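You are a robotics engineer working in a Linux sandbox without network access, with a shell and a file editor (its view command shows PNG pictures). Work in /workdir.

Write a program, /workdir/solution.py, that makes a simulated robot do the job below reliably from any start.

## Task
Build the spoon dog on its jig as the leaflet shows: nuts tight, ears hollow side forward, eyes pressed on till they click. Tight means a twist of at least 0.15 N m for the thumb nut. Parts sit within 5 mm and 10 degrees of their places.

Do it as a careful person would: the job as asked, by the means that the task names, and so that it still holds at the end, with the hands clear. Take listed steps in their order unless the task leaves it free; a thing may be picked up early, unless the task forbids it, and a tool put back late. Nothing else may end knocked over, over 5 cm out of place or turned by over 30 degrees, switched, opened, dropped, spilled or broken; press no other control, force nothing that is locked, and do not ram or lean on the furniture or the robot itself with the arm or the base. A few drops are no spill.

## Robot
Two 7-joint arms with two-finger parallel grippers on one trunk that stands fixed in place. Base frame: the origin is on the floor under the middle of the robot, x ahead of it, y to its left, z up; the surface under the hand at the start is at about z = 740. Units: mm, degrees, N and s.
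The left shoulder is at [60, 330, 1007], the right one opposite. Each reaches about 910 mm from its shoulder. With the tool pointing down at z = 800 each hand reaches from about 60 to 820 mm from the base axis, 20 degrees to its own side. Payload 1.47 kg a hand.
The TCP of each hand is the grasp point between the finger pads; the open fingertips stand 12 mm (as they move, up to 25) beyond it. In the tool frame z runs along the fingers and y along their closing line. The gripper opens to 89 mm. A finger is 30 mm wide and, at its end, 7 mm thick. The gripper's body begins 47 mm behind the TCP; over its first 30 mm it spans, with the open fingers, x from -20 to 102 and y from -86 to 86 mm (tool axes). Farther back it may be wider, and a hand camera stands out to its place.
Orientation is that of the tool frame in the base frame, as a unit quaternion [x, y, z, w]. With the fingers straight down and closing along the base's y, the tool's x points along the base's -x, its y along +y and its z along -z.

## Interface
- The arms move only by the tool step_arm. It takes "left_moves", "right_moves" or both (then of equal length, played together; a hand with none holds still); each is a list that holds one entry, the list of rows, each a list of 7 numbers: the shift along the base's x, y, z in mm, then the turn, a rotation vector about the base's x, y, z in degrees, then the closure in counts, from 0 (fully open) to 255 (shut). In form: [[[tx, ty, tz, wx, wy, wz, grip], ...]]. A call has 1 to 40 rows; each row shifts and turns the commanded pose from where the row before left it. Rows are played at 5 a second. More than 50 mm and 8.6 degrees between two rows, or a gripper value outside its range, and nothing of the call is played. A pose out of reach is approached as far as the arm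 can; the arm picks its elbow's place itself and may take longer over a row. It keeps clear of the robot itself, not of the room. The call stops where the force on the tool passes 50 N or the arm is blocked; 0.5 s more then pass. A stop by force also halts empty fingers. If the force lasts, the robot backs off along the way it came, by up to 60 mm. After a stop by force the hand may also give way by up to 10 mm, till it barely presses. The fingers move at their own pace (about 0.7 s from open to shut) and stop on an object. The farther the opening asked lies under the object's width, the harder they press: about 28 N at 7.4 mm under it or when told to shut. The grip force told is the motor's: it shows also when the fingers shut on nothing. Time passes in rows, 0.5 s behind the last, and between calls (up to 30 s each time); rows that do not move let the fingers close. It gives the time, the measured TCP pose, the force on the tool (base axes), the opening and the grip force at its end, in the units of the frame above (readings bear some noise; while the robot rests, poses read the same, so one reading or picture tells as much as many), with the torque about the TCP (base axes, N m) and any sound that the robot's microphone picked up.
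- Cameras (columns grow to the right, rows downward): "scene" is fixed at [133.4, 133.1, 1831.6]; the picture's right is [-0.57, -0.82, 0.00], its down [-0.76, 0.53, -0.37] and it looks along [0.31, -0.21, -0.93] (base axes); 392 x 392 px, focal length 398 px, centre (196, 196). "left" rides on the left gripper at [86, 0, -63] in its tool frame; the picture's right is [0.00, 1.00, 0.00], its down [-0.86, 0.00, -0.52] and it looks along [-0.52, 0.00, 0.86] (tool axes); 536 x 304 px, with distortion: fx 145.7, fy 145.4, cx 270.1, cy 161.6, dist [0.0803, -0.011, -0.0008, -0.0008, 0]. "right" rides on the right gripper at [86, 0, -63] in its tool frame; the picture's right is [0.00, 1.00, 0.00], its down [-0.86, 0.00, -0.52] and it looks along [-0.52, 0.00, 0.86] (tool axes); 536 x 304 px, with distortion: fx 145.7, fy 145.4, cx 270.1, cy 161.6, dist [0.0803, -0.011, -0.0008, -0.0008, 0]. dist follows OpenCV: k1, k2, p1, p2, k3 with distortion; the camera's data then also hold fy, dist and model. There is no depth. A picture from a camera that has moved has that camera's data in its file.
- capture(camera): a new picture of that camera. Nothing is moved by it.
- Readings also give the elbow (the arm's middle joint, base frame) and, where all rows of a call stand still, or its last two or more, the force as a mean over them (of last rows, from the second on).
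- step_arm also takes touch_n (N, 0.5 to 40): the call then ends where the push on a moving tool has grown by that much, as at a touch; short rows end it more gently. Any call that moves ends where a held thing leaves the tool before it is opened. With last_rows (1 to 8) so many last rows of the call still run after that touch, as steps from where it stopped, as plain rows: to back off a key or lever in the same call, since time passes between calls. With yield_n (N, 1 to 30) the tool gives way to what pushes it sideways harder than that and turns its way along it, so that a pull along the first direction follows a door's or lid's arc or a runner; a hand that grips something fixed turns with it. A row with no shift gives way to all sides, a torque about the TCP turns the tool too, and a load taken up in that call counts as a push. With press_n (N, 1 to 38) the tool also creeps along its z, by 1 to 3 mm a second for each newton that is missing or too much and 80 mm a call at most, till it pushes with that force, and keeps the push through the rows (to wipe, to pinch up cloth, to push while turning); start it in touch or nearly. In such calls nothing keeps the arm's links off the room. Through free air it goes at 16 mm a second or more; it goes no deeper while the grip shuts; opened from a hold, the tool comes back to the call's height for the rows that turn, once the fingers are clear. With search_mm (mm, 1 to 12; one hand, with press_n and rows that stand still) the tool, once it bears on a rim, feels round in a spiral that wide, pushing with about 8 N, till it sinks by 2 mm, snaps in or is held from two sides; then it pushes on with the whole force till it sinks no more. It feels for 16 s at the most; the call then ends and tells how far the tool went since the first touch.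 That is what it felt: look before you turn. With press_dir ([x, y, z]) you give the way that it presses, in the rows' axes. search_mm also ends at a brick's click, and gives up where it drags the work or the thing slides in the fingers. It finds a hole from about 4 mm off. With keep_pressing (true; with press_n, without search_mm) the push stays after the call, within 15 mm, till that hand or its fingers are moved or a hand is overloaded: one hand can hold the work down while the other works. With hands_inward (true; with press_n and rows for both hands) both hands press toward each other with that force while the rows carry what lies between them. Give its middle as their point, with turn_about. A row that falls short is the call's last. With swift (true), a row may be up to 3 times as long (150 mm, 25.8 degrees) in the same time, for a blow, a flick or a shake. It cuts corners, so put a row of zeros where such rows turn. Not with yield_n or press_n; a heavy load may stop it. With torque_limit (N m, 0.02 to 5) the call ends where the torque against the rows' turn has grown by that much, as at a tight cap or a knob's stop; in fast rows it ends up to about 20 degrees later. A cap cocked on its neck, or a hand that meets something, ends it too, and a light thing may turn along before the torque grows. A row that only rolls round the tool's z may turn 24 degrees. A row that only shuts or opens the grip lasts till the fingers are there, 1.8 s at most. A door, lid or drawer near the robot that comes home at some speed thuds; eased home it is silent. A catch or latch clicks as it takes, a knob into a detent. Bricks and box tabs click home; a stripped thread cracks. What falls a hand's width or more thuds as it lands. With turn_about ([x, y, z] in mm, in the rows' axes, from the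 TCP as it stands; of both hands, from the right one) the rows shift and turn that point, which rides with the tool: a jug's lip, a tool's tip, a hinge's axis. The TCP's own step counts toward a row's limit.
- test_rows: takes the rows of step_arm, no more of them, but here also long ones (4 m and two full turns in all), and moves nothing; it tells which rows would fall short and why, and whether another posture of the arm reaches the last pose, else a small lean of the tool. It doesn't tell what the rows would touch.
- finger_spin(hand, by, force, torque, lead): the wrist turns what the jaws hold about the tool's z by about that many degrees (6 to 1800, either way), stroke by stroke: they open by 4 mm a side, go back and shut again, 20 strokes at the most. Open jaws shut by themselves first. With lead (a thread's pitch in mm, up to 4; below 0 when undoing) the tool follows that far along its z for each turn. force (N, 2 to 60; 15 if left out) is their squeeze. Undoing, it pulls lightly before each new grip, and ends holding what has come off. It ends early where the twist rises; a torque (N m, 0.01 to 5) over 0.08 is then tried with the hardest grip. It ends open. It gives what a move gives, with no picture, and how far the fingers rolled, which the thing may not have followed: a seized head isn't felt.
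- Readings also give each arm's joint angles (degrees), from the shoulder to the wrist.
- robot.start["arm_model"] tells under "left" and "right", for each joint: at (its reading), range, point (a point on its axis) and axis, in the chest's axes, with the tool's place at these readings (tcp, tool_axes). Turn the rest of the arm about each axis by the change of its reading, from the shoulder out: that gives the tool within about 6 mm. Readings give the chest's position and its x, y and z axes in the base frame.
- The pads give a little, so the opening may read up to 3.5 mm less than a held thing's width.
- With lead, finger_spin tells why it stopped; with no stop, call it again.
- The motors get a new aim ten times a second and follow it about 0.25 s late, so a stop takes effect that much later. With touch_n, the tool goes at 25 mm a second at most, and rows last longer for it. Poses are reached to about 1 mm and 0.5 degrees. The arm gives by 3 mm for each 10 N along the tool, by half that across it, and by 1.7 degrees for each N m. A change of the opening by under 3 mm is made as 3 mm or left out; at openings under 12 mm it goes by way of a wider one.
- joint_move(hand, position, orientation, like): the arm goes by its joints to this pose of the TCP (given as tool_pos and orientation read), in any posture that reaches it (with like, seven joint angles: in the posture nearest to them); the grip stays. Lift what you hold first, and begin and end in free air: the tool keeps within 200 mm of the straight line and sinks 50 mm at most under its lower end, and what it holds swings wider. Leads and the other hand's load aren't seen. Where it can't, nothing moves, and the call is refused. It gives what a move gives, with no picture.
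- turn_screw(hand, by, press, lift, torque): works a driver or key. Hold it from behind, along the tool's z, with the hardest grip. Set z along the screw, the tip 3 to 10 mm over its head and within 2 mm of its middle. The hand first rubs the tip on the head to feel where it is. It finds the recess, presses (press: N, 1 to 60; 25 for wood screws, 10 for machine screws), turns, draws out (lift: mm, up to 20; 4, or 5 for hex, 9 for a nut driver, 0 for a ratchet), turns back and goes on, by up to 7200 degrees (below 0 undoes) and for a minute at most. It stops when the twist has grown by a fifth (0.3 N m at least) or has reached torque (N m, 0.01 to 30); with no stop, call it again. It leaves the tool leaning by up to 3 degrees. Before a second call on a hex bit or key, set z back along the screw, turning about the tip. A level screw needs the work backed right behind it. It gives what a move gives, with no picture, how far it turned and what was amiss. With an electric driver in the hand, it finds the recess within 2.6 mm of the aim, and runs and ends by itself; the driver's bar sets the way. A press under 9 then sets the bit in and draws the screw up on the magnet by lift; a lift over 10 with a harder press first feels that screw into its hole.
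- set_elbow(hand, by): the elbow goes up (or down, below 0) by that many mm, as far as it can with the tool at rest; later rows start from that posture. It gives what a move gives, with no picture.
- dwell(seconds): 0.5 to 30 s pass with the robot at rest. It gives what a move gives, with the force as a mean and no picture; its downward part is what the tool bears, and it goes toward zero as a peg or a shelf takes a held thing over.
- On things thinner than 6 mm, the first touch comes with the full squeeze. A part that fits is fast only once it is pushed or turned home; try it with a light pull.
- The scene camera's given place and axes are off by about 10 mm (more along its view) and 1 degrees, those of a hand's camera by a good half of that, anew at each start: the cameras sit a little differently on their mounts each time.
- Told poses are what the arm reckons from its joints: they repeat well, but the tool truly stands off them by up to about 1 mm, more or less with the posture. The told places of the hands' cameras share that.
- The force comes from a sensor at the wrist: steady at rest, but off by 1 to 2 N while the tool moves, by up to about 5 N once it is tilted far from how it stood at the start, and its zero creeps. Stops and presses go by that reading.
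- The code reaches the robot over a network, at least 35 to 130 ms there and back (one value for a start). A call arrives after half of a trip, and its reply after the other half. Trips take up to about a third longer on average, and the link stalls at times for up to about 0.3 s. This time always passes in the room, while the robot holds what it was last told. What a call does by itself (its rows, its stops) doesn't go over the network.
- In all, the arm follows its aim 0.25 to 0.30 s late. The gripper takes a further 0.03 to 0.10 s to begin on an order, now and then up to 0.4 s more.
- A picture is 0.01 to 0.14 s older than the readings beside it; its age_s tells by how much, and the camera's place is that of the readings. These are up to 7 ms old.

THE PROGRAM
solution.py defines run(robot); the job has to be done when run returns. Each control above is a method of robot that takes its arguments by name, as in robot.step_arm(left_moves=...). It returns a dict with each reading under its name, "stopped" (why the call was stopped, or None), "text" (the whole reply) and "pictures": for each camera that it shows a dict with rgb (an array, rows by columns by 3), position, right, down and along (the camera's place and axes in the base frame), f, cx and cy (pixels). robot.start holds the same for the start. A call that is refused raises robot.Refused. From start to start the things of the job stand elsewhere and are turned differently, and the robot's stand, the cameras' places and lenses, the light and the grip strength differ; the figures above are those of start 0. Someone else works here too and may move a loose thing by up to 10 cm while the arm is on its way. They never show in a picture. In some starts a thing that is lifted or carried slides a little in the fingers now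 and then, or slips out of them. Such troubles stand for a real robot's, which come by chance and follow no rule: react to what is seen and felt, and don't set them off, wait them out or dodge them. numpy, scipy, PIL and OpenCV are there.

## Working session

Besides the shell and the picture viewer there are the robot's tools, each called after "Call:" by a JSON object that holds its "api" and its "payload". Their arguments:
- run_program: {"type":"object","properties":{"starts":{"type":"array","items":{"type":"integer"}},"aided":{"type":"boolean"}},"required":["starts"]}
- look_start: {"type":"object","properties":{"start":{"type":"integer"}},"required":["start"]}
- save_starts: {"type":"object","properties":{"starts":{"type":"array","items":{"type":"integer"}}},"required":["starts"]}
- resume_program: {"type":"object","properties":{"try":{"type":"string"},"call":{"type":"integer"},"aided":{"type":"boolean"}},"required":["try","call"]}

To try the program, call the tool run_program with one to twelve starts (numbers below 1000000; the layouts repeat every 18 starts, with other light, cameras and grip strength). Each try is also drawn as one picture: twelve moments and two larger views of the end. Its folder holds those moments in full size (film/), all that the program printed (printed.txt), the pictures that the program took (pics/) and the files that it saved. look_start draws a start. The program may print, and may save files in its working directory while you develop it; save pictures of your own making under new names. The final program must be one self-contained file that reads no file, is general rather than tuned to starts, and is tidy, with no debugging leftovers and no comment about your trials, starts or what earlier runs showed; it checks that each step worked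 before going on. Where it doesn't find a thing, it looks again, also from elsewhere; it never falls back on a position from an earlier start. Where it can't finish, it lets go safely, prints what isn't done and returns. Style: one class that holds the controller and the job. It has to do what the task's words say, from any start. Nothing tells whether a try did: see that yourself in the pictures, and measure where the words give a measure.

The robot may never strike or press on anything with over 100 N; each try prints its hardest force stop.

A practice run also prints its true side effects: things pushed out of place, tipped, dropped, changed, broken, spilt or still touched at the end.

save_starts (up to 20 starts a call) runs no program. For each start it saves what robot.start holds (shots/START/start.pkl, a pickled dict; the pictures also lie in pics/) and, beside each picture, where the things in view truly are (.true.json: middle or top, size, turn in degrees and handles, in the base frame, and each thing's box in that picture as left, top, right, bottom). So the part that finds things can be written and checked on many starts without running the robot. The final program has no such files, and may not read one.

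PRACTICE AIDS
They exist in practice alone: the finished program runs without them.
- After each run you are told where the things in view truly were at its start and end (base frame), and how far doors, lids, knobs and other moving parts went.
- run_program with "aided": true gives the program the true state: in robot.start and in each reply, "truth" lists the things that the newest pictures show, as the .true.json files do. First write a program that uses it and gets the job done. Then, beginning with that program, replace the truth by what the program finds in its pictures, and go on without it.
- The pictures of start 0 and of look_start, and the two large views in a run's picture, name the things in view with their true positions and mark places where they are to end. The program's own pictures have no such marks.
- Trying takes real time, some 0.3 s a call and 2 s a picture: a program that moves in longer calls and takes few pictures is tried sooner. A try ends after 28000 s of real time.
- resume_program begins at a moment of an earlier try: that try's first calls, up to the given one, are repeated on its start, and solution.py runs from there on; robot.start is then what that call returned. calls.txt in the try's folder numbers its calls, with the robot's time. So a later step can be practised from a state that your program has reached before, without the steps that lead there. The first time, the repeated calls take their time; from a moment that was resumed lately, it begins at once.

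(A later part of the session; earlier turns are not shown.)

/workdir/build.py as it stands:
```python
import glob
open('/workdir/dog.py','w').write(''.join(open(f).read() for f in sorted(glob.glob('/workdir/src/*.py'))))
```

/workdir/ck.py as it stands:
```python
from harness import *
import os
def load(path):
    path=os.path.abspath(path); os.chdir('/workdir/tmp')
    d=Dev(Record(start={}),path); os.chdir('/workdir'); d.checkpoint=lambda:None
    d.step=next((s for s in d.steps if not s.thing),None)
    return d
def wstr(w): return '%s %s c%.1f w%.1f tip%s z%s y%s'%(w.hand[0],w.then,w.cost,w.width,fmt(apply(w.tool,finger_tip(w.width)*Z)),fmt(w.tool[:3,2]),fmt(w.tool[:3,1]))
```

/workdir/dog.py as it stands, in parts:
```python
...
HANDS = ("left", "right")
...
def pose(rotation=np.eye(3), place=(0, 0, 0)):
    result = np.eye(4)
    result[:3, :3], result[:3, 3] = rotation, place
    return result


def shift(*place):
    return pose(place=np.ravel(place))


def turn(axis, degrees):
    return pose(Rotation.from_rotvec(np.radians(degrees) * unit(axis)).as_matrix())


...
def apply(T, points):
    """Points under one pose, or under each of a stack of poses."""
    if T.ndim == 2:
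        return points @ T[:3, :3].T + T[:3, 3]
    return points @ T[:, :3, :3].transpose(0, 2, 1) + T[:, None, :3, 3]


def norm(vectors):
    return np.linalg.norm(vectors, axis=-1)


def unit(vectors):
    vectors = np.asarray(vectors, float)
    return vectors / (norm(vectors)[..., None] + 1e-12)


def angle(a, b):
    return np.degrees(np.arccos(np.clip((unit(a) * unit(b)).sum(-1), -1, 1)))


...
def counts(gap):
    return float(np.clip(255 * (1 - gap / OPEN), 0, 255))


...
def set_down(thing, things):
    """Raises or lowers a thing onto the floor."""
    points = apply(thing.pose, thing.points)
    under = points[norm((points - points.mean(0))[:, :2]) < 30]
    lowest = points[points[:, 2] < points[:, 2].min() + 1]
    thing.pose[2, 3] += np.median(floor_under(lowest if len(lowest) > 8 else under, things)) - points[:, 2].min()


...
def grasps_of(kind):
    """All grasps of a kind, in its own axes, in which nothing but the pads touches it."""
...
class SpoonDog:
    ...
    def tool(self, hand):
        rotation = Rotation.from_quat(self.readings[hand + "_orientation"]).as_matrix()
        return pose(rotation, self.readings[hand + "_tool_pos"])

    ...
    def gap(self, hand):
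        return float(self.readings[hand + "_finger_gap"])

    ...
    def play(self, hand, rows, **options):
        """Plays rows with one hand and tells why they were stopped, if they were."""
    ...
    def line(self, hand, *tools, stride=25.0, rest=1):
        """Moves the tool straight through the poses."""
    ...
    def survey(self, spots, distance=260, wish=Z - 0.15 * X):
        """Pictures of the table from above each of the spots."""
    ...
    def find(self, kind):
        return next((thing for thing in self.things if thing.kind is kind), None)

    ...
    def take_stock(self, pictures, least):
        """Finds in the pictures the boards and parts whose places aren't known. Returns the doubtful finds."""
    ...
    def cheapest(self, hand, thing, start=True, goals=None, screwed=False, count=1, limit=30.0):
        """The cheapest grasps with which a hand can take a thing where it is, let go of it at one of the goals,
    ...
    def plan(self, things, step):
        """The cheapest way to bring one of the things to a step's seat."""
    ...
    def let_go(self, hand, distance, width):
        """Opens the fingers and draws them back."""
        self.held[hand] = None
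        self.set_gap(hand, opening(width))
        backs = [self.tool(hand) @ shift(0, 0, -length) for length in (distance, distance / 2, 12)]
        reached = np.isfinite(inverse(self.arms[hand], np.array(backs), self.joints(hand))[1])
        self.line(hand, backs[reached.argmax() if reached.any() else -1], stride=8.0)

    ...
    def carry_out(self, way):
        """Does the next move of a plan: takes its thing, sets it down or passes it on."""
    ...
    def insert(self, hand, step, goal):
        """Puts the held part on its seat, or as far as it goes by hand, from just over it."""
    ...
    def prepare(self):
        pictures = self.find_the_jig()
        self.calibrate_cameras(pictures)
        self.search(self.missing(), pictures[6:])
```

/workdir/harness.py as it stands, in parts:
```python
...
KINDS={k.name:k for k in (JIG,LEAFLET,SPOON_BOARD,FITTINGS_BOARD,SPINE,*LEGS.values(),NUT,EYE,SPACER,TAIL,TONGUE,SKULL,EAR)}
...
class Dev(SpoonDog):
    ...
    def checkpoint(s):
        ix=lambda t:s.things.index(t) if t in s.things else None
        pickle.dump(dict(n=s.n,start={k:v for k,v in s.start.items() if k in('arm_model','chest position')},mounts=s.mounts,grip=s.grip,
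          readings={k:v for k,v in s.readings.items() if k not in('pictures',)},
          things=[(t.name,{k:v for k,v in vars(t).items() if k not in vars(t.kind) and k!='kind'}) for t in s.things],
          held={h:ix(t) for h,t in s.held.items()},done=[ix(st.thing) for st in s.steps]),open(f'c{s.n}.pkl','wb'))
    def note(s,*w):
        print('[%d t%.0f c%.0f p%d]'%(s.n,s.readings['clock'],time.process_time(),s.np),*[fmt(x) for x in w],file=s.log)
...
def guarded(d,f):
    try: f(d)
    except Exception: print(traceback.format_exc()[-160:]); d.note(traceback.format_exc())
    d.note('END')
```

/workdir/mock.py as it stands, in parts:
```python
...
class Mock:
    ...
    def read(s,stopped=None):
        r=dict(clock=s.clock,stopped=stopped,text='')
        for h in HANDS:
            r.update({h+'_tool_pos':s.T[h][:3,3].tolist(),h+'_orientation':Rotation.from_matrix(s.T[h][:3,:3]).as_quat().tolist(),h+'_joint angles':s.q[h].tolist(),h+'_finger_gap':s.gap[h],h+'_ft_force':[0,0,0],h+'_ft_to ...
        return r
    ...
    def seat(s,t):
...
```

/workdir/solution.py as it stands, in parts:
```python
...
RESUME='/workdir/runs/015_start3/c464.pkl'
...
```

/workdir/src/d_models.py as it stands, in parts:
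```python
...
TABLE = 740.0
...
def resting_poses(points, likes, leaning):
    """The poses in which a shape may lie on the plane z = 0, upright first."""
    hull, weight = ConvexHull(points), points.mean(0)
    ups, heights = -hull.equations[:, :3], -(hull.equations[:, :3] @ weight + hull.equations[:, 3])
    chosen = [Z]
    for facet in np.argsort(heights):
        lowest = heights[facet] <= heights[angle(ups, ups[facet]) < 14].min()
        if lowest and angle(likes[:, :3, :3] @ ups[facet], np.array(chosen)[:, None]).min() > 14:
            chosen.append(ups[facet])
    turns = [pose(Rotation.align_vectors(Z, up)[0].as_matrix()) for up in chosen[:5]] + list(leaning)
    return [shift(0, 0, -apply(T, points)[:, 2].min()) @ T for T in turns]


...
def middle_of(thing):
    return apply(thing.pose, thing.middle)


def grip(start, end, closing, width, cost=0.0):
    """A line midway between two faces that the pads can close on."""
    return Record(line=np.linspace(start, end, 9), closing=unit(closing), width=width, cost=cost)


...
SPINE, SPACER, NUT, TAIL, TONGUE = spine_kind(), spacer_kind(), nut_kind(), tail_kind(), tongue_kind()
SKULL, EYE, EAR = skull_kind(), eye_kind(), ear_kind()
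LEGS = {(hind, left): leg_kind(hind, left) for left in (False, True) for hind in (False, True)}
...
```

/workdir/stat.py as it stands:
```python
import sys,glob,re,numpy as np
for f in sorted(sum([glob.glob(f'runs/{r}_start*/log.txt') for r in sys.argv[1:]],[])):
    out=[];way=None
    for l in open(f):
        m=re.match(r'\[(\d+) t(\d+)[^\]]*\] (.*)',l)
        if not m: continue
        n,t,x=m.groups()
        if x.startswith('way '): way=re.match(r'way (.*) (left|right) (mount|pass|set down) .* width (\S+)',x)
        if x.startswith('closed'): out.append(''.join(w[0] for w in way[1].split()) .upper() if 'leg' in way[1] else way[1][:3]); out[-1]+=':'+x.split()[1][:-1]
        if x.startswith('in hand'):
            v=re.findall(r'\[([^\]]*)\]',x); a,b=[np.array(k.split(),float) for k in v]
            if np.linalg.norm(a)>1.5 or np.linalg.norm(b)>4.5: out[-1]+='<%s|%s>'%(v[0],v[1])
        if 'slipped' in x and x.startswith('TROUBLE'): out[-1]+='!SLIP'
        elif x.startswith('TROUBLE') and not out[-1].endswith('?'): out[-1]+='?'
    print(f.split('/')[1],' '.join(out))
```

```bash
cd /workdir
cp src/*.py bak/src_ctx5/; python3 stat.py 015 | cut -c1-200; grep -h -B3 -A3 "left the tool" runs/01[345]*/log.txt | grep -v "locate\|at grasp" | cut -c1-130 | head -50; grep -n "def bowl" -A16 src/b_mesh.py;  grep -n "def strip" -A14 src/b_mesh.py
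```

```text
015_start0 spi:5.9!SLIP spi:5.9? RFL:16.1 RHL:14.7 LFL:16.1 LHL:14.7!SLIP LHL:14.7 LHL:14.7!SLIP LHL:15.0? LHL:14.7 spa:17.5 spa:18.9 nut:23.4 nut:23.1 tai:3.1!SLIP?
015_start10 spi:2.9<0.1 -0.4 0.1|2.0 3.8 2.1> spi:12.2 RFL:15.8 RHL:14.8!SLIP RHL:14.8 LFL:2.5 LHL:15.8!SLIP?
015_start2 nut:24.1 spi:6.1 spi:11.2 RFL:15.8 RHL:14.8? LFL:14.8 LHL:15.8 spa:17.6 spa:18.7 nut:24.1 nut:24.1 tai:3.2 ton:13.0 sku:13.0 nut:23.8 eye:11.9? eye:11.9 eye:11.9? eye:11.9? eye:11.9 ear:6.8
015_start3 spi:12.7 RFL:14.8 RHL:15.2 LFL:14.8 LHL:16.0 spa:17.7 spa:18.8 nut:23.9 nut:23.9 tai:3.2 ton:13.1 sku:12.7 nut:23.6 nut:23.9 eye:12.0? eye:12.0? eye:12.0? eye:12.0?!SLIP?
015_start4 spi:3.2 spi:6.1?
015_start5 nut:23.5 nut:24.0 spi:11.1<0.4 -0.1 1.4|-0.2 7.0 -0.1> RFL:15.7 RHL:14.9 LFL:14.9<-1.2 0.1 -1.2|0.9 -3.3 -0.7> LHL:15.1 spa:17.6<-4.8 -0.0 4.5|-0.7 -5.6 -0.8>?
015_start7 spi:11.2<0.3 -0.2 0.3|1.7 -4.9 0.2> RFL:15.7 RHL:14.8 eye:12.1 LFL:14.8 LHL:14.8 spa:17.6 spa:18.7 nut:23.6 nut:23.9 tai:3.2<-0.5 1.8 -0.5|-0.2 0.1 -0.5> ton:5.9 sku:12.8 nut:23.9 eye:12.1 
015_start9 nut:23.8 eye:11.9 spi:6.1 RFL:15.5 RHL:14.8 LFL:15.5?
[210 t379 c37 p68] closed 15.20 for 15.70 (-0.20 -0.10 -0.60)
[211 t381 c37 p68] --- mount
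[212 t383 c37 p68] stopped step_arm stopped in row 5 (right hand): the held thing left the tool; the commanded pose is now the mea
[212 t383 c37 p68] TROUBLE the right hand didn't get where it was sent: stopped in row 5 (right hand): the held thing left the too
[212 t383 c37 p68] --- mount
[218 t390 c37 p71] LOST the left hind leg slipped out of the fingers
[227 t407 c40 p75] found ((left hind leg 0.60 [435 9.0 766]))
--
[75 t147 c29 p29] closed 5.90 for 5.80 (-0.40 0.30 0.70)
[76 t149 c29 p29] stopped step_arm stopped in row 9 (left hand): the held thing left the tool; the commanded pose is now the measu
[76 t149 c29 p29] TROUBLE the spine slipped out of the fingers
[84 t163 c33 p33] found ((spine 0.59 [431 185 759]))
[84 t163 c33 p33] way spine right mount 8.24 width 5.80 tip [0.0 7.8 25.8] z [0.0 1.0 -0.3] leans (11 75)
--
[220 t384 c48 p71] closed 14.70 for 15.70 (0.10 0.40 -0.20)
[221 t386 c48 p71] --- mount
[223 t390 c49 p71] heard thud
[223 t390 c49 p71] stopped step_arm stopped in row 11 (right hand): the held thing left the tool; the commanded pose is now the me
[223 t390 c49 p71] TROUBLE the left hind leg slipped out of the fingers
[235 t402 c49 p75] absent nut 0.18 0.63
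[235 t402 c52 p75] found ((left hind leg 0.69 [597 -123 756]) (nut 0.69 [603 -159 749]))
--
[265 t472 c66 p82] closed 14.70 for 15.70 (0.20 -0.10 0.40)
[266 t474 c66 p82] --- mount
[268 t477 c66 p82] stopped step_arm stopped in row 4 (left hand): the held thing left the tool; the commanded pose is now the meas
[268 t477 c66 p82] TROUBLE the left hind leg slipped out of the fingers
[277 t489 c67 p86] absent ear 0.28 0.54
[277 t489 c70 p86] found ((left hind leg 0.52 [376 28.0 765]) (ear 0.41 [471 -9.0 752]))
--
[465 t1104 c116 p140] closed 3.10 for 2.60 (-0.10 1.30 0.50)
[466 t1107 c116 p140] --- mount
[467 t1108 c116 p140] stopped step_arm stopped in row 4 (right hand): the held thing left the tool; the commanded pose is now the 
[467 t1108 c116 p140] TROUBLE the tail slipped out of the fingers
[475 t1121 c118 p144] found ((tail 0.69 [391 -331 760]))
[475 t1121 c119 p144] TROUBLE no way to bring the tail to its place
--
[147 t264 c36 p49] closed 14.80 for 15.70 (-0.20 0.20 0.60)
[148 t266 c36 p49] stopped step_arm stopped in row 6 (left hand): the held thing left the tool; the commanded pose is now the meas
[148 t266 c36 p49] TROUBLE the right hind leg slipped out of the fingers
[158 t282 c39 p53] found ((right hind leg 0.64 [645 38.0 791]))
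[158 t282 c40 p53] way right hind leg left mount 6.20 width 15.70 tip [-8.1 -8.1 96.0] z [-0.0 -0.0 -1.0] leans (1 0)
--
[222 t395 c51 p72] closed 15.80 for 15.70 (-0.60 -1.00 0.60)
[223 t398 c52 p72] way left hind leg right set down 8.19 width 15.70 tip [2.4 4.2 99.0] z [-0.2 -0.4 -0.9] leans (30)
[224 t403 c52 p72] heard thud
[224 t403 c52 p72] stopped step_arm stopped in row 13 (right hand): the held thing left the tool; the commanded pose is now the me
[224 t403 c52 p72] TROUBLE the left hind leg slipped out of the fingers
[233 t419 c55 p76] found ((left hind leg 0.65 [764 -63.0 758]))
[233 t419 c56 p76] TROUBLE no way to bring the left hind leg to its place
65:def bowl(length, width, depth, wall=1.0):
66-    """A spoon's bowl, dome up, with the middle of its rim at the origin and its tip toward -x."""
67-    ring = circle(32)
68-    ring[:, 1] *= 1 + 0.175 * ring[:, 0]
69-    ring *= [length / 2, width / 2, 0]
70-    sizes = np.array([1.0, 0.9, 0.75, 0.55, 0.3])
71-    heights = (depth - wall) * (1 - sizes ** 2)
72-    inside = [ring * size + Z * height for size, height in zip(sizes[::-2], heights[::-2])]
73-    return loft(inside + [ring * size + Z * (height + wall) for size, height in zip(sizes, heights)])
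74-
75-
76-def paint(points):
77-    """A thin light line on a level face."""
78-    edges = np.stack([points, np.roll(points, -1, 0)], 1)
79-    return Record(faces=np.zeros((0, 3, 3)), edges=edges, sides=np.tile(Z, (len(edges), 2, 1)),
80-                  painted=np.ones(len(edges), bool))
81-
56:def strip(stations, thickness):
57-    """A flat handle through (x, y, z, width) stations, its width along y."""
58-    stations = np.asarray(stations, float)
59-    along = unit(np.gradient(stations[:, :3] * [1, 0, 1], axis=0))
60-    corners = circle(4) * np.sqrt(2) / 2
61-    return loft([point[:3] + corners[:, :1] * Y * point[3] + corners[:, 1:2] * np.cross(way, Y) * thickness
62-                 for point, way in zip(stations, along)])
63-
64-
65-def bowl(length, width, depth, wall=1.0):
66-    """A spoon's bowl, dome up, with the middle of its rim at the origin and its tip toward -x."""
67-    ring = circle(32)
68-    ring[:, 1] *= 1 + 0.175 * ring[:, 0]
69-    ring *= [length / 2, width / 2, 0]
70-    sizes = np.array([1.0, 0.9, 0.75, 0.55, 0.3])
```

```bash
cd /workdir && sed -n 218,375p src/f_find.py; sed -n 5,95p src/c_hand.py
```

```text
def apart(kind, first, second):
    """How far a shape's points lie from where they are in another pose, likes taken as the same."""
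    points = kind.points[::len(kind.points) // 40 + 1]
    return norm(apply(first @ kind.likes, points) - apply(second, points)).mean(1).min()


def distinct(kind, rated, count, least):
    """The best of rated poses that differ from each other."""
    chosen = []
    for value, T in sorted(rated, key=lambda guess: -guess[0])[:60 * count]:
        if len(chosen) < count and all(apart(kind, T, earlier) > least for _, earlier in chosen):
            chosen.append((value, T))
    return chosen


def floor_under(points, things):
    """The height of the table, or of a slab on it, under points."""
    height = np.full(points.shape[:-1], TABLE)
    for thing in things:
        if thing.slab:
            height[on_slab(points, thing, -3)] = thing.pose[2, 3]
    return height


def rough_poses(kind, volume, things, count):
    """The poses in which a shape, lying on the floor, fills most of what the pictures agree on."""
    share = volume.share[kind.colour]
    spread = kind.points[np.unique(np.round(kind.points / (0.06 * kind.radius + 2)), axis=0, return_index=True)[1]]
    spread = np.random.default_rng(0).permutation(spread)[:150]
    anchor = spread[norm(spread[:, None] - spread).clip(0, 12).sum(1).argmin()]
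    padded, rated = np.pad(share, 1), []
    for rest in kind.rests:
        rise = TABLE + apply(rest, anchor)[2] - volume.low[2]
        layers = slice(int(max(0, rise - 3) / CELL), int((rise + 17) / CELL) + 1)
        cells = np.argwhere(share[:, :, layers] > 0.35) + [0, 0, layers.start]
        cells = np.int32(cells[np.argsort(-share[tuple(cells.T)])[:8000:1 + len(cells) // 3000]])
        for yaw in range(0, 360, int(np.clip(250 / kind.radius, 4, 30))) if len(cells) else ():
            T = pose((turn(Z, yaw) @ rest)[:3, :3])
            steps, kept = np.int32(np.round(apply(T, spread - anchor) / CELL)) + 1, cells
            for used, keep in ((14, 120), (len(steps), 3)):
                at = (kept[:, None] + steps[:used]).clip(0, np.int32(padded.shape) - 1)
                merit = padded[at[..., 0], at[..., 1], at[..., 2]].mean(1)
                best = np.argsort(-merit)[:keep]
                kept = kept[best]
            rated += [(value, shift(volume.low + cell * CELL) @ T @ shift(-anchor))
                      for value, cell in zip(merit[best], kept)]
    rated = [closer_pose(kind, volume, things, T, spread) for _, T in distinct(kind, rated, 3 * count, 0.25 * kind.radius + 4)]
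    return [T for share, T in distinct(kind, rated, count, 0.1 * kind.radius + 3) if share > 0.33]


def closer_pose(kind, volume, things, T, spread):
    """How well a shape fills the volume in the best pose near that one, and that pose."""
    middle = apply(T, kind.middle)

    def poses(guesses):
        result = np.tile(np.eye(4), (len(guesses), 1, 1))
        result[:, :3, :3], result[:, :3, 3] = Rotation.from_rotvec(guesses[:, 3:], degrees=True).as_matrix(), middle + guesses[:, :3]
        return result @ shift(-middle) @ T

    def merit(guesses):
        points = apply(poses(guesses), spread)
        height = (points[..., 2] - floor_under(points, things)).min(1)
        return filled(volume, kind.colour, points).mean(1) - 0.02 * np.maximum(np.abs(height - 0.5) - 2, 0)

    best = climb(merit, np.array([3, 3, 4, 5, 5, 5]), 120, 5)[None]
    return merit(best)[0], poses(best)[0]


def set_down(thing, things):
    """Raises or lowers a thing onto the floor."""
    points = apply(thing.pose, thing.points)
    under = points[norm((points - points.mean(0))[:, :2]) < 30]
    lowest = points[points[:, 2] < points[:, 2].min() + 1]
    thing.pose[2, 3] += np.median(floor_under(lowest if len(lowest) > 8 else under, things)) - points[:, 2].min()


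def stands(thing):
    """Whether a thing is upright or upside down on a broad base, and so level."""
    return abs(thing.pose[2, 2]) > 0.99 and thing.kind in STEADY


def levelled(T, point):
    """A nearly upright or upside-down pose, made exactly so about one of its points."""
    up, middle = T[:3, 2] * np.sign(T[2, 2]), apply(T, point)
    return shift(middle) @ turn(np.cross(up, Z), angle(up, Z)) @ shift(-middle) @ T


def tried(pictures, kind, T, things):
    """A thing fitted from a rough pose, with the score of that fit."""
    thing = make_thing(kind, T)
    doubt = np.array([2, 2, 2, 4, 4, 3])
    if stands(thing):
        thing.pose = levelled(T, kind.middle)
        set_down(thing, things)
        doubt = np.array([2.5, 2.5, 0.7, 0.3, 0.3, 3])
    elif len(kind.likes) > 1:
        doubt = np.array([2, 2, 1, 6, 6, 10])
    thing.score = fit(nearest_pictures(pictures, thing, 5), thing, doubt, things)
    return thing


def small_things(pictures, kind, volume, things, count):
    """For each spot of a small round kind's colour, the thing of that kind that fits there best."""
    size = kind.radius / CELL
    places = volume.low + CELL * np.moveaxis(np.mgrid[:volume.share.shape[1], :volume.share.shape[2], :1][..., 0], 0, -1)
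    places[..., 2] = floor_under(places, things) + 1.3 * kind.middle[2]
    share = filled(volume, kind.colour, places)
    spots = gaussian_filter(share, 0.4 * size) - gaussian_filter(share, 1.5 * size)
    peaks = (spots == maximum_filter(spots, int(3 * size))) & (spots > 0.08)
    places = places[peaks][np.argsort(-spots[peaks])[:count + 6]]

    def best_at(place, rests):
        fitted = []
        for rest in rests:
            for yaw in range(0, 360, 360 if abs(rest[2, 2]) > 0.99 else 30):
                thing = make_thing(kind, turn(Z, yaw) @ rest)
                thing.pose[:3, 3] += place - middle_of(thing)
                set_down(thing, things)
                fitted.append(tried(pictures, kind, thing.pose, things))
        return max(fitted, key=lambda thing: thing.score)

    result = [best_at(place, kind.rests[:1]) for place in places]
    if sum(thing.score > 0.58 for thing in result) < count:
        for place, upright in list(zip(places, result))[:count + 1]:
            if upright.score <= 0.58:
                result.append(best_at(place, kind.rests[1:4]))
                result[-1].score -= 0.05
    return result


def find_parts(pictures, jig, things, kinds, low, high, lowest_score):
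    """Things of these kinds (one for each time a kind is named) in a box of the room, as far as they are found,
    and the doubtful finds."""
    volume, found, wanted = occupancy(pictures, jig, things, low, high), [], list(kinds)
    for least in (0.48, lowest_score):
        rated, doubtful = [], []
        for kind in {kind.name: kind for kind in wanted}.values():
            if len(kind.likes) > 1:
                rated += small_things(pictures, kind, volume, things + found, wanted.count(kind))
            else:
                rated += [tried(pictures, kind, T, things + found) for T in rough_poses(kind, volume, things, 6)]
        for thing in sorted(rated, key=lambda thing: -thing.score):
            points = apply(thing.pose, thing.points)
            taken = [apply(each.pose, each.points) for each in things + found]
            overlap = (cKDTree(np.concatenate(taken)).query(points, distance_upper_bound=3)[0] < 3).mean()
            if overlap > 0.25 or thing.kind not in wanted:
                continue
            if thing.score < least:
                doubtful.append(thing)
            else:
                wanted.remove(thing.kind)
                found.append(thing)
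                near = np.zeros(volume.share.shape[1:], bool)
                near[tuple(np.int32((points - volume.low) / CELL + 0.5).clip(0, np.array(near.shape) - 1).T)] = True
                volume.share[:, maximum_filter(near, 7)] = 0
    return found, doubtful
OPEN = 88.9
BOTH_FINGERS = (np.eye(4), turn(Z, 180))


def finger_tip(gap):
    """How far the fingertips stand beyond the TCP."""
    return np.sqrt(56.3 ** 2 - ((gap - 17) / 2) ** 2) - 31.6


def counts(gap):
    return float(np.clip(255 * (1 - gap / OPEN), 0, 255))


def finger_mesh(gap):
    tip, inner = finger_tip(gap) - 0.3, gap / 2
    pad = block([(29.4, 7.2, tip - 40), (29.4, 7.2, tip - 1.5), (26.4, 7.2, tip)], 0, inner + 3.6)
    finger = join(pad, box((-7.6, 7.6), (inner + 1, inner + 13.6), (tip - 42, tip - 10)))
    return join(*(moved(side, finger) for side in BOTH_FINGERS))


@functools.lru_cache(maxsize=None)
def finger_screen(gap, pads=True):
    """The triangles with which a hand hides things from its camera."""
    tip, inner = finger_tip(gap), gap / 2
    finger = box((-16, 16), (inner - 2, inner + 24), (tip - 56, tip - 34))
    if pads:
        finger = join(finger, box((-15.7, 15.7), (inner - 0.5, inner + 8), (tip - 42, tip + 0.7)),
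                      box((-8.6, 8.6), (inner + 1, inner + 14.6), (tip - 42, tip - 9)))
    return join(*(moved(side, finger) for side in BOTH_FINGERS)).faces


def hand_boxes(gap):
    """The low and high corners of boxes that hold the half of the hand at y > 0, with room to spare
    round all but the finger."""
    tip, inner = finger_tip(gap), gap / 2
    boxes = np.array([[-15, inner, tip - 42, 15, inner + 7.3, tip],
                      [-8, inner, tip - 42, 8, inner + 13.7, tip - 10],
                      [-18, -1, tip - 58, 18, inner + 25, tip - 39],
                      [-22, -1, -105, 22, min(inner + 54, 92), tip - 50],
                      [-40, -1, -155, 40, 56, -43],
                      [30, -1, -122, 110, 21, -53],
                      [-57, -1, -127, 0, 30, -70],
                      [-52, -1, -265, 52, 52, -150]], np.float32)
    return boxes[:, :3], boxes[:, 3:]


def hand_distance(points, gap):
    """How far points in the tool's axes are from the hand; below zero inside it."""
    low, high = hand_boxes(gap)
    points = np.array(points, np.float32)
    points[:, 1] = np.abs(points[:, 1])
    nearest = np.full(len(points), np.inf, np.float32)
    for a, b in zip(low, high):
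        out = np.maximum(a - points, points - b)
        over = np.maximum(out, 0)
        depth = np.maximum(np.maximum(out[:, 0], out[:, 1]), out[:, 2])
        nearest = np.minimum(nearest, np.sqrt(np.einsum("ij,ij->i", over, over)) + np.minimum(depth, 0))
    return nearest


def hand_clearance(tools, gap, points, most=25.0):
    """For each tool pose, how near the hand comes to any of the points."""
    clear = np.full(len(tools), most)
    if not len(points) or not len(tools):
        return clear
    low, high = hand_boxes(gap)
    low, high = low.min(0) - most, high.max(0) + most
    low[1] = -high[1]
    points = points.astype(np.float32)
    for group in np.array_split(np.arange(len(tools)), len(tools) * len(points) // 400000 + 1):
        local = apply(inv(tools[group]).astype(np.float32), points)
        inside = np.ones(local.shape[:2], bool)
        for axis in range(3):
            inside &= (local[..., axis] > low[axis]) & (local[..., axis] < high[axis])
        np.minimum.at(clear, group[np.nonzero(inside)[0]], hand_distance(local[inside], gap))
    return clear


@functools.lru_cache(maxsize=None)
def hand_points(gap):
    """Points along the edges of the hand's boxes."""
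    points = []
    for number, (low, high) in enumerate(zip(*hand_boxes(gap))):
        steps = np.ceil((high - low) / (6 if number < 2 else 16)).astype(int)
        nodes = np.array(list(itertools.product(*(range(count + 1) for count in steps))))
        points.append(low + (high - low) * nodes[(nodes % steps == 0).sum(1) > 1] / steps)
    points = np.concatenate(points)
    return np.concatenate([points, points * [1, -1, 1]])


# ---------------------------------------------------------------- the arm
```

```bash
cd /workdir && cat > tmp/r1.py <<'EOF'
from ck import *
import glob
np.set_printoptions(precision=2)
for k in (LEGS[0,0],LEGS[1,1],TAIL,EAR,TONGUE,SKULL,EYE,NUT,SPACER,SPINE):
    print(k.name,len(grasps_of(k).cost),[(str(r[2,:3].round(2)+0),round(apply(r,k.middle)[2],1)) for r in k.rests[1:]])
for run in ('015_start0','015_start10','015_start9','014_start1','018_start3'):
    seen=set()
    for f in sorted(glob.glob(f'runs/{run}/c*.pkl'),key=lambda f:int(f.split('/c')[-1][:-4])):
        c=pickle.load(open(f,'rb'))
        for i,(name,e) in enumerate(c['things']):
            T=e['pose']; key=(name,tuple(np.round(T[:3,3]/20)))
            if T[2,2]<.95 and i not in c['held'].values() and name not in('spine','nut') and key not in seen:
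                seen.add(key); print(f[5:],name,T[2,:3],apply(T,KINDS[name].middle).round(),'low',apply(T,KINDS[name].points)[:,2].min().round(1))
EOF
ls runs | tr '\n' ' ' | tail -c 300; ./py tmp/r1.py
```

```text
1_start11 011_start13 011_start8 012_start0 012_start1 012_start2 012_start3 012_start4 012_start5 012_start6 012_start7 012_start9 013_start1 013_start16 014_start16 015_start0 015_start10 015_start2 015_start3 015_start4 015_start5 015_start7 015_start9 016_start3 017_start3 018_start3 019_start3 right front leg 5250 [('[ 0.08 -0.96 -0.27]', np.float64(14.5)), ('[-0.02  0.98  0.2 ]', np.float64(20.9)), ('[-0.88 -0.47 -0.09]', np.float64(34.2)), ('[-0.96  0.26  0.1 ]', np.float64(38.7))]
left hind leg 4080 [('[-0.02  0.97 -0.23]', np.float64(16.2)), ('[-0.16 -0.97  0.2 ]', np.float64(21.9)), ('[ 0.65  0.64 -0.41]', np.float64(12.8)), ('[0.1 1.  0. ]', np.float64(29.8))]
tail 2180 [('[-0.94  0.    0.35]', np.float64(4.2)), ('[-0.89  0.28  0.35]', np.float64(5.5)), ('[-0.89 -0.28  0.35]', np.float64(5.5)), ('[ 0.19  0.98 -0.01]', np.float64(5.0))]
ear 2794 [('[1. 0. 0.]', np.float64(3.3)), ('[-1.    0.03  0.07]', np.float64(3.0)), ('[-0.34 -0.92 -0.21]', np.float64(12.6)), ('[-0.35  0.9  -0.26]', np.float64(13.1))]
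tongue 2815 [('[ 0.03  0.   -1.  ]', np.float64(2.5)), ('[0.   0.29 0.96]', np.float64(4.7)), ('[ 0.   -0.55 -0.84]', np.float64(6.7)), ('[ 0.    0.55 -0.84]', np.float64(6.7))]
skull 1252 [('[ 0.2   0.   -0.98]', np.float64(8.6)), ('[-0.29 -0.08  0.95]', np.float64(18.6)), ('[-0.27  0.   -0.96]', np.float64(14.0)), ('[ 0.38 -0.56 -0.74]', np.float64(15.9))]
eye 635 [('[ 0.5  -0.87  0.01]', np.float64(5.8)), ('[ 0.63 -0.61 -0.48]', np.float64(6.1)), ('[-0.09  0.67 -0.74]', np.float64(6.2)), ('[ 0.03 -0.31 -0.95]', np.float64(6.4))]
nut 657 [('[ 0.  0. -1.]', np.float64(9.0)), ('[0.11 0.87 0.48]', np.float64(10.2)), ('[0.5  0.87 0.  ]', np.float64(11.6)), ('[-0.66  0.    0.75]', np.float64(11.0))]
spacer 615 [('[-0.71 -0.71  0.  ]', np.float64(9.1))]
spine 3513 [('[0.   0.96 0.28]', np.float64(16.5)), ('[ 0.   -0.96  0.28]', np.float64(16.5)), ('[-0.1  -0.86 -0.51]', np.float64(16.1)), ('[0.   0.64 0.77]', np.float64(31.6)), ('[ 0.   -1.   -0.09]', np.float64(21.8)), ('[ 0.   -0.82  0.57]', np.float64(24.9)), ('[ 0.   -0.5   0.87]', np.float64(34.9)), ('[0.   0.5  0.87]', np.float64(34.9)), ('[0.   0.82 0.57]', np.float64(24.9)), ('[ 0.    1.   -0.09]', np.float64(21.8))]
015_start0/c235.pkl left hind leg [ 0.    0.97 -0.23] [ 597. -123.  756.] low 740.0
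015_start0/c277.pkl left hind leg [-0.52 -0.83  0.2 ] [376.  28. 765.] low 739.1
015_start0/c277.pkl ear [-0.66  0.73 -0.17] [471.  -9. 752.] low 742.9
015_start0/c475.pkl tail [-0.98  0.15  0.09] [ 391. -331.  760.] low 748.6
015_start10/c233.pkl left hind leg [-0.03 -0.98  0.18] [764. -63. 758.] low 736.5
015_start9/c251.pkl left hind leg [-0.07 -1.    0.07] [ 750. -449.  755.] low 727.9
018_start3/c584.pkl ear [ 0.97 -0.01 -0.23] [702. 120. 751.] low 741.4
```

```bash
cd /workdir && cat > tmp/r2.py <<'EOF'
from ck import *
for f in ('015_start10/c233','015_start9/c251'):
    d=load(f'runs/{f}.pkl'); t=next(t for t in d.things if t.kind is d.step.kind and not t.placed); print(f,d.step.name,d.jig.pose[:3,3],t.score)
    goals=d.find(d.step.support).pose@d.step.seat@t.likes
    for fix in (0,1):
        if fix: set_down(t,d.things)
        for h in HANDS:
            print(fix,h,'take',[wstr(w) for w in d.cheapest(h,t,count=1)],'put',[wstr(w) for w in d.cheapest(h,t,False,goals,count=1)])
        try: t0=time.time(); print(wstr(d.plan([t],d.step)),time.time()-t0)
        except Trouble as e: print(e)
EOF
./py tmp/r2.py; W=150 ./lg 015_start9 225 14; W=150 ./lg 015_start4 95 24
```

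```text
015_start10/c233 left hind leg [670.7 253.  752.2] 0.6488306371847282
0 left take [] put ['l mount c4.6 w15.7 tip[-8.1 8.1 105] z[0.0 -0.0 -1.0] y[0.7 0.7 0.0]']
0 right take ['r mount c5.6 w15.7 tip[0.0 -2.0 117] z[0.0 1.0 0.3] y[1.0 0.0 0.0]'] put ['r mount c8.0 w15.7 tip[-7.4 7.4 111] z[-0.4 0.4 -0.9] y[0.7 0.7 0.0]']
no way to bring the left hind leg to its place
1 left take [] put ['l mount c4.6 w15.7 tip[-8.1 8.1 105] z[0.0 -0.0 -1.0] y[0.7 0.7 0.0]']
1 right take ['r mount c3.1 w15.7 tip[0.0 2.1 114] z[0.0 1.0 0.3] y[1.0 0.0 0.0]'] put ['r mount c8.0 w15.7 tip[-7.4 7.4 111] z[-0.4 0.4 -0.9] y[0.7 0.7 0.0]']
r set down c22.0 w15.7 tip[-0.3 1.0 117] z[-0.3 1.0 -0.0] y[1.0 0.3 0.0] 2.577423572540283
015_start9/c251 left hind leg [519.7   1.5 751.6] 0.6595903851319006
0 left take [] put ['l mount c4.6 w15.7 tip[-8.1 8.1 105] z[-0.0 0.0 -1.0] y[-0.7 -0.7 0.0]']
0 right take [] put ['r mount c4.6 w15.7 tip[-8.1 8.1 105] z[0.0 -0.0 -1.0] y[0.7 0.7 0.0]']
no way to bring the left hind leg to its place
1 left take [] put ['l mount c4.6 w15.7 tip[-8.1 8.1 105] z[-0.0 0.0 -1.0] y[-0.7 -0.7 0.0]']
1 right take ['r mount c1.1 w15.7 tip[0.0 3.0 106] z[0.0 1.0 -0.0] y[1.0 0.0 0.0]'] put ['r mount c4.6 w15.7 tip[-8.1 8.1 105] z[0.0 -0.0 -1.0] y[0.7 0.7 0.0]']
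r set down c13.7 w15.7 tip[0.0 2.1 98.2] z[0.0 1.0 -0.3] y[-1.0 0.0 0.0] 3.8152620792388916
[226 p75] inspect left front leg 0.71 252 [-0.1 0.6 0.4] [-0.4 1.0 0.5]
[251 p87] found ((left hind leg 0.66 [750 -449 755]))
[251 p87] TROUBLE no way to bring the left hind leg to its place
[251 p87] TROUBLE no way to bring the left hind leg to its place
[251 p87] Traceback (most recent call last):
[251 p87] END
[103 p36] in hand spine (0.62 0.63) 1617 [-0.1 0.0 0.0] [-0.6 -0.7 -0.3]
[103 p36] align jig 0.63 1675 [0.2 0.8 0.2 0.1 -0.0 -0.0]
[106 p36]   down [-0.9 0.3 7.9] True (-0.10 0.30 -1.10)
[107 p36]   down [-0.6 0.6 0.5] False (-0.50 0.40 1.30)
[113 p38] inspect spine 0.56 1165 [0.1 0.0 0.6] [-0.8 0.1 -0.1]
[113 p38] way right front leg right pass 14.73 width 2.40 tip [1.9 18.6 60.2] z [0.0 -0.9 -0.5] leans (60)
[113 p38] TROUBLE no clear way for the right hand
[113 p38] way right front leg right pass 14.84 width 2.40 tip [1.4 20.4 68.9] z [0.0 -0.9 -0.5] leans (60)
[113 p38] TROUBLE no clear way for the right hand
[113 p38] way right front leg right pass 16.23 width 2.40 tip [1.9 18.6 60.2] z [0.0 -0.9 -0.5] leans (60)
[113 p38] TROUBLE no clear way for the right hand
[113 p38] way right front leg right pass 16.34 width 2.40 tip [1.4 20.4 68.9] z [0.0 -0.9 -0.5] leans (60)
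[113 p38] TROUBLE no clear way for the right hand
[113 p38] TROUBLE no way to bring the right front leg to its place
[113 p38] TROUBLE no way to bring the right front leg to its place
[113 p38] Traceback (most recent call last):
[113 p38] END
```

```bash
cd /workdir && cat > tmp/x3.py <<'EOF'
from harness import *
NAMES={'spine':'spoon spine','tail':'spoon tail','ear':'spoon ear','tongue':'spoon tongue','skull':'spoon skull','spacer':'spacer ring','nut':'thumb nut','eye':'bead eye'}
def job(d):
    d.prepare(); d.checkpoint(); rng=np.random.default_rng(int(abs(d.jig.pose[0,3])*10)); drops=[]
    order=[TAIL,EAR,TONGUE,SKULL,EYE,SPACER,NUT,LEGS[0,0],LEGS[1,1],EAR,EYE,LEGS[1,0],LEGS[0,1]]
    used=[]
    for kind in order:
        try:
            thing=next((t for t in d.things if t.kind is kind and t not in used),None)
            if not thing: continue
            used.append(thing)
            ways=[w for h in HANDS for w in d.cheapest(h,thing)]
            if not ways: continue
            way=min(ways,key=lambda w:w.cost); way.thing=thing; hand=way.hand; d.tag='take'
            d.carry_out(way)
            here=d.tool(hand); to=(d.jig.pose[:3,3]-here[:3,3])*[1,1,0]
            d.line(hand,shift(to*rng.uniform(.1,.5)+Z*rng.uniform(20,90))@here@turn(Z,rng.uniform(-15,15)))
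            d.held[hand]=None; d.grip[hand]=counts(d.gap(hand)+12); d.play(hand,[[*(unit(to)*20),0,0,0,d.grip[hand]]]*3)
        except Lost as e:
            d.note('LOST',e)
            if e.thing is not thing: continue
        except Trouble as e:
            d.note('TROUBLE',e)
            for h in HANDS:
                if d.held[h]: d.let_go(h,30,20)
            continue
        try:
            d.things.remove(thing); near=middle_of(thing); d.tag='far '+kind.name; first=d.np
            P=d.survey([near*[1,1,0]+(x,y,TABLE) for x,y in ((-70,-70),(60,-60),(60,60),(-70,70))],230)
            seen=[t for p in range(first,d.np) for t in pickle.load(open(f'p/{p}.pkl','rb')).truth if t['name']==NAMES.get(kind.name,kind.name)]
            seen=[t for t in seen if all(norm(middle_of(e)-t['centre'])>9 for e in d.things if e.kind is kind)]
            if not seen: d.note('GONE',kind.name,near); continue
            tr=seen[-1]; d.tag='near '+kind.name; mid=d.np
            for wish in ((-0.7,0.5,1),(-0.2,-0.8,1),(0.3,0.3,1)): P+=d.survey([np.array(tr['centre'])],130,wish)
            d.checkpoint(); drops.append(dict(kind=kind.name,truth=tr,near=near,pics=(first,mid,d.np),n=d.n)); pickle.dump(drops,open('drops.pkl','wb'))
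            d.take_stock(P,.4); got=[t for t in d.things if t.kind is kind and norm(middle_of(t)-tr['centre'])<40]; used+=got
            d.note('DROP',kind.name,near.round(),tr['centre'],tr['tilt'],tr['foot_top_z'],[(t.score,middle_of(t),t.pose[2,:3]) for t in got])
        except Trouble as e: d.note('TROUBLE2',e)
EOF
cp solution.py tmp/sol_dev.py; cat > solution.py <<'EOF'
import sys
sys.path.insert(0,'/workdir'); sys.path.insert(0,'/workdir/tmp')
def run(robot):
    from harness import Dev,guarded
    from x3 import job
    guarded(Dev(robot,None),job)
EOF
python3 - <<'EOF'
p='/workdir/src/d_models.py'; s=open(p).read()
s=s.replace("heights[angle(ups, ups[facet]) < 14].min()","heights[angle(ups, ups[facet]) < 22].min()").replace("np.array(chosen)[:, None]).min() > 14","np.array(chosen)[:, None]).min() > 12")
open(p,'w').write(s)
EOF
python3 build.py; ./py tmp/r1.py | head -10 | sed 's/np.float64//g'
```

```text
right front leg 5250 [('[ 0.08 -0.96 -0.27]', (14.5)), ('[-0.02  0.98  0.2 ]', (20.9)), ('[-0.8  -0.51  0.32]', (47.6)), ('[ 0.09 -0.05 -0.99]', (47.7))]
left hind leg 4080 [('[-0.02  0.97 -0.23]', (16.2)), ('[-0.16 -0.97  0.2 ]', (21.9)), ('[-0.93  0.26 -0.26]', (32.6)), ('[ 0.1   0.06 -0.99]', (52.5))]
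tail 2180 [('[-0.94  0.    0.35]', (4.2)), ('[ 0.19  0.98 -0.01]', (5.0)), ('[ 0.19 -0.98 -0.01]', (5.0)), ('[ 0.51  0.84 -0.16]', (5.1))]
ear 2794 [('[1. 0. 0.]', (3.3)), ('[-1.    0.03  0.07]', (3.0)), ('[ 0.5  -0.81  0.29]', (12.3)), ('[0.5  0.81 0.29]', (12.3))]
tongue 2815 [('[ 0.03  0.   -1.  ]', (2.5)), ('[-0.05 -1.    0.  ]', (9.2)), ('[0.77 0.28 0.57]', (46.5)), ('[ 0.93 -0.18 -0.32]', (56.3))]
skull 1252 [('[ 0.2   0.   -0.98]', (8.6)), ('[ 0.38 -0.56 -0.74]', (15.9)), ('[ 0.38  0.56 -0.74]', (15.9)), ('[-1.  0.  0.]', (43.6))]
eye 635 [('[ 0.5  -0.87  0.01]', (5.8))]
nut 657 [('[ 0.  0. -1.]', (9.0)), ('[0.11 0.87 0.48]', (10.2)), ('[0.5  0.87 0.  ]', (11.6)), ('[ 0.55 -0.07  0.83]', (11.2))]
spacer 615 [('[-0.71 -0.71  0.  ]', (9.1))]
spine 3513 [('[0.   0.96 0.28]', (16.5)), ('[ 0.   -0.96  0.28]', (16.5)), ('[-0.19  0.2  -0.96]', (27.5)), ('[-0.37 -0.28  0.89]', (72.7)), ('[ 0.   -1.   -0.09]', (21.8)), ('[ 0.   -0.82  0.57]', (24.9)), ('[ 0.   -0.5   0.87]', (34.9)), ('[0.   0.5  0.87]', (34.9)), ('[0.   0.82 0.57]', (24.9)), ('[ 0.    1.   -0.09]', (21.8))]
```

Call:
{"api": "run_program", "payload": {"starts": [3,7,16], "aided": true}}

```text
start 3: the program ran to its end; ended at 761 s after 432 calls; force stops 1, the hardest at 50 N; side effects: none; picture: runs/020_start3/film.png
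truly, at the start (base frame, mm): spoon spine middle [576.0, 86.0, 791.0], turned 150.0 degrees; spoon tongue middle [573.0, 370.0, 768.0], turned -91.0 degrees; spoon skull middle [478.0, 360.0, 779.0], turned -91.0 degrees; right hind leg middle [641.0, -92.0, 791.0], turned -144.0 degrees; left hind leg middle [819.0, -302.0, 795.0], turned -69.0 degrees; right front leg middle [714.0, -229.0, 791.0], turned 1.0 degrees; left front leg middle [606.0, -304.0, 795.0], turned 111.0 degrees; spoon ear middle [500.0, -125.0, 780.0], turned -90.0 degrees; spoon ear middle [500.0, -175.0, 780.0], turned -90.0 degrees; spoon tail middle [500.0, -236.0, 793.0], turned -90.0 degrees; spacer ring middle [500.0, -280.0, 759.0], turned -90.0 degrees; spacer ring middle [500.0, -325.0, 759.0], turned -90.0 degrees; thumb nut middle [451.0, -218.0, 759.0], turned -3.0 degrees; thumb nut middle [490.0, -53.0, 749.0], turned 90.0 degrees; thumb nut middle [617.0, -186.0, 749.0], turned 114.0 degrees; bead eye middle [451.0, -23.0, 746.0], turned -142.0 degrees
truly, at the end (base frame, mm): spoon spine middle [576.0, 86.0, 791.0], turned 150.0 degrees; spoon tongue middle [592.0, 275.0, 754.0], turned -90.0 degrees; spoon skull middle [515.0, 266.0, 761.0], turned -77.0 degrees; right hind leg middle [594.0, -50.0, 761.0], turned -123.0 degrees; left hind leg middle [822.0, -202.0, 756.0], turned 51.0 degrees; right front leg middle [745.0, -306.0, 761.0], turned 28.0 degrees; left front leg middle [562.0, -101.0, 755.0], turned -145.0 degrees; spoon ear middle [528.0, -65.0, 743.0], turned -81.0 degrees; spoon ear middle [550.0, -160.0, 743.0], turned -108.0 degrees; spoon tail middle [571.0, -124.0, 744.0], turned -88.0 degrees; spacer ring middle [548.0, -210.0, 743.0], turned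 -134.0 degrees; spacer ring middle [499.0, -326.0, 759.0], turned -90.0 degrees; thumb nut middle [450.0, -219.0, 759.0], turned -3.0 degrees; thumb nut middle [490.0, -53.0, 749.0], turned 90.0 degrees; thumb nut middle [600.0, -65.0, 749.0], turned -36.0 degrees; bead eye middle [487.0, 3.0, 746.0], turned -140.0 degrees

start 7: the program ran to its end; ended at 908 s after 440 calls; force stops 0; side effects: none; picture: runs/020_start7/film.png
truly, at the start (base frame, mm): spoon spine middle [453.0, 170.0, 791.0], turned 176.0 degrees; spoon tongue middle [436.0, 499.0, 768.0], turned -90.0 degrees; spoon skull middle [341.0, 487.0, 779.0], turned -90.0 degrees; right hind leg middle [487.0, -71.0, 791.0], turned -91.0 degrees; left hind leg middle [747.0, -115.0, 795.0], turned -48.0 degrees; right front leg middle [586.0, -93.0, 791.0], turned -97.0 degrees; left front leg middle [498.0, -212.0, 795.0], turned -85.0 degrees; spoon ear middle [400.0, -25.0, 780.0], turned -90.0 degrees; spoon ear middle [400.0, -75.0, 780.0], turned -90.0 degrees; spoon tail middle [400.0, -136.0, 793.0], turned -90.0 degrees; spacer ring middle [400.0, -180.0, 759.0], turned -90.0 degrees; spacer ring middle [400.0, -225.0, 759.0], turned -90.0 degrees; thumb nut middle [701.0, -204.0, 749.0], turned 89.0 degrees; thumb nut middle [362.0, 106.0, 749.0], turned 84.0 degrees; thumb nut middle [375.0, 53.0, 749.0], turned 129.0 degrees; bead eye middle [520.0, 78.0, 758.0], turned -136.0 degrees
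truly, at the end (base frame, mm): spoon spine middle [453.0, 170.0, 791.0], turned 176.0 degrees; spoon tongue middle [457.0, 431.0, 754.0], turned -83.0 degrees; spoon skull middle [395.0, 356.0, 756.0], turned -86.0 degrees; right hind leg middle [419.0, -82.0, 769.0], turned -63.0 degrees; left hind leg middle [659.0, -130.0, 756.0], turned 38.0 degrees; right front leg middle [571.0, -130.0, 768.0], turned 161.0 degrees; left front leg middle [551.0, -114.0, 761.0], turned -127.0 degrees; spoon ear middle [445.0, 10.0, 743.0], turned -87.0 degrees; spoon ear middle [474.0, 27.0, 744.0], turned -56.0 degrees; spoon tail middle [449.0, -81.0, 744.0], turned -84.0 degrees; spacer ring middle [417.0, -123.0, 753.0], turned -76.0 degrees; spacer ring middle [400.0, -224.0, 759.0], turned -90.0 degrees; thumb nut middle [691.0, -16.0, 749.0], turned 167.0 degrees; thumb nut middle [362.0, 106.0, 749.0], turned 84.0 degrees; thumb nut middle [375.0, 53.0, 749.0], turned 129.0 degrees; bead eye middle [364.0, -55.0, 756.0], turned -114.0 degrees

start 16: the program ran to its end; ended at 829 s after 437 calls; force stops 0; side effects: none; picture: runs/020_start16/film.png
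truly, at the start (base frame, mm): spoon spine middle [553.0, 503.0, 787.0], turned -47.0 degrees; spoon tongue middle [403.0, 442.0, 768.0], turned -89.0 degrees; spoon skull middle [308.0, 428.0, 779.0], turned -89.0 degrees; right hind leg middle [434.0, -145.0, 791.0], turned -87.0 degrees; left hind leg middle [665.0, -207.0, 795.0], turned 130.0 degrees; right front leg middle [555.0, -17.0, 791.0], turned -93.0 degrees; left front leg middle [522.0, -170.0, 795.0], turned 72.0 degrees; spoon ear middle [351.0, -65.0, 780.0], turned -91.0 degrees; spoon ear middle [350.0, -115.0, 780.0], turned -91.0 degrees; spoon tail middle [349.0, -176.0, 793.0], turned -91.0 degrees; spacer ring middle [348.0, -220.0, 759.0], turned -91.0 degrees; spacer ring middle [347.0, -265.0, 759.0], turned -91.0 degrees; thumb nut middle [444.0, 148.0, 761.0], turned 116.0 degrees; thumb nut middle [301.0, 51.0, 749.0], turned -8.0 degrees; thumb nut middle [250.0, 0.0, 749.0], turned -78.0 degrees; bead eye middle [364.0, 103.0, 746.0], turned 136.0 degrees
truly, at the end (base frame, mm): spoon spine middle [553.0, 503.0, 787.0], turned -47.0 degrees; spoon tongue middle [473.0, 358.0, 750.0], turned -82.0 degrees; spoon skull middle [347.0, 346.0, 761.0], turned -92.0 degrees; right hind leg middle [463.0, -137.0, 756.0], turned 154.0 degrees; left hind leg middle [526.0, -147.0, 767.0], turned 97.0 degrees; right front leg middle [319.0, 113.0, 756.0], turned 1.0 degrees; left front leg middle [530.0, -75.0, 769.0], turned -144.0 degrees; spoon ear middle [346.0, -40.0, 753.0], turned -104.0 degrees; spoon ear middle [418.0, -19.0, 750.0], turned -90.0 degrees; spoon tail middle [396.0, -93.0, 744.0], turned -78.0 degrees; spacer ring middle [372.0, -145.0, 753.0], turned -101.0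 degrees; spacer ring middle [347.0, -265.0, 759.0], turned -91.0 degrees; thumb nut middle [444.0, 148.0, 761.0], turned 116.0 degrees; thumb nut middle [287.0, 33.0, 752.0], turned -1.0 degrees; thumb nut middle [550.0, -45.0, 752.0], turned -8.0 degrees; bead eye middle [335.0, 92.0, 746.0], turned -165.0 degrees
```

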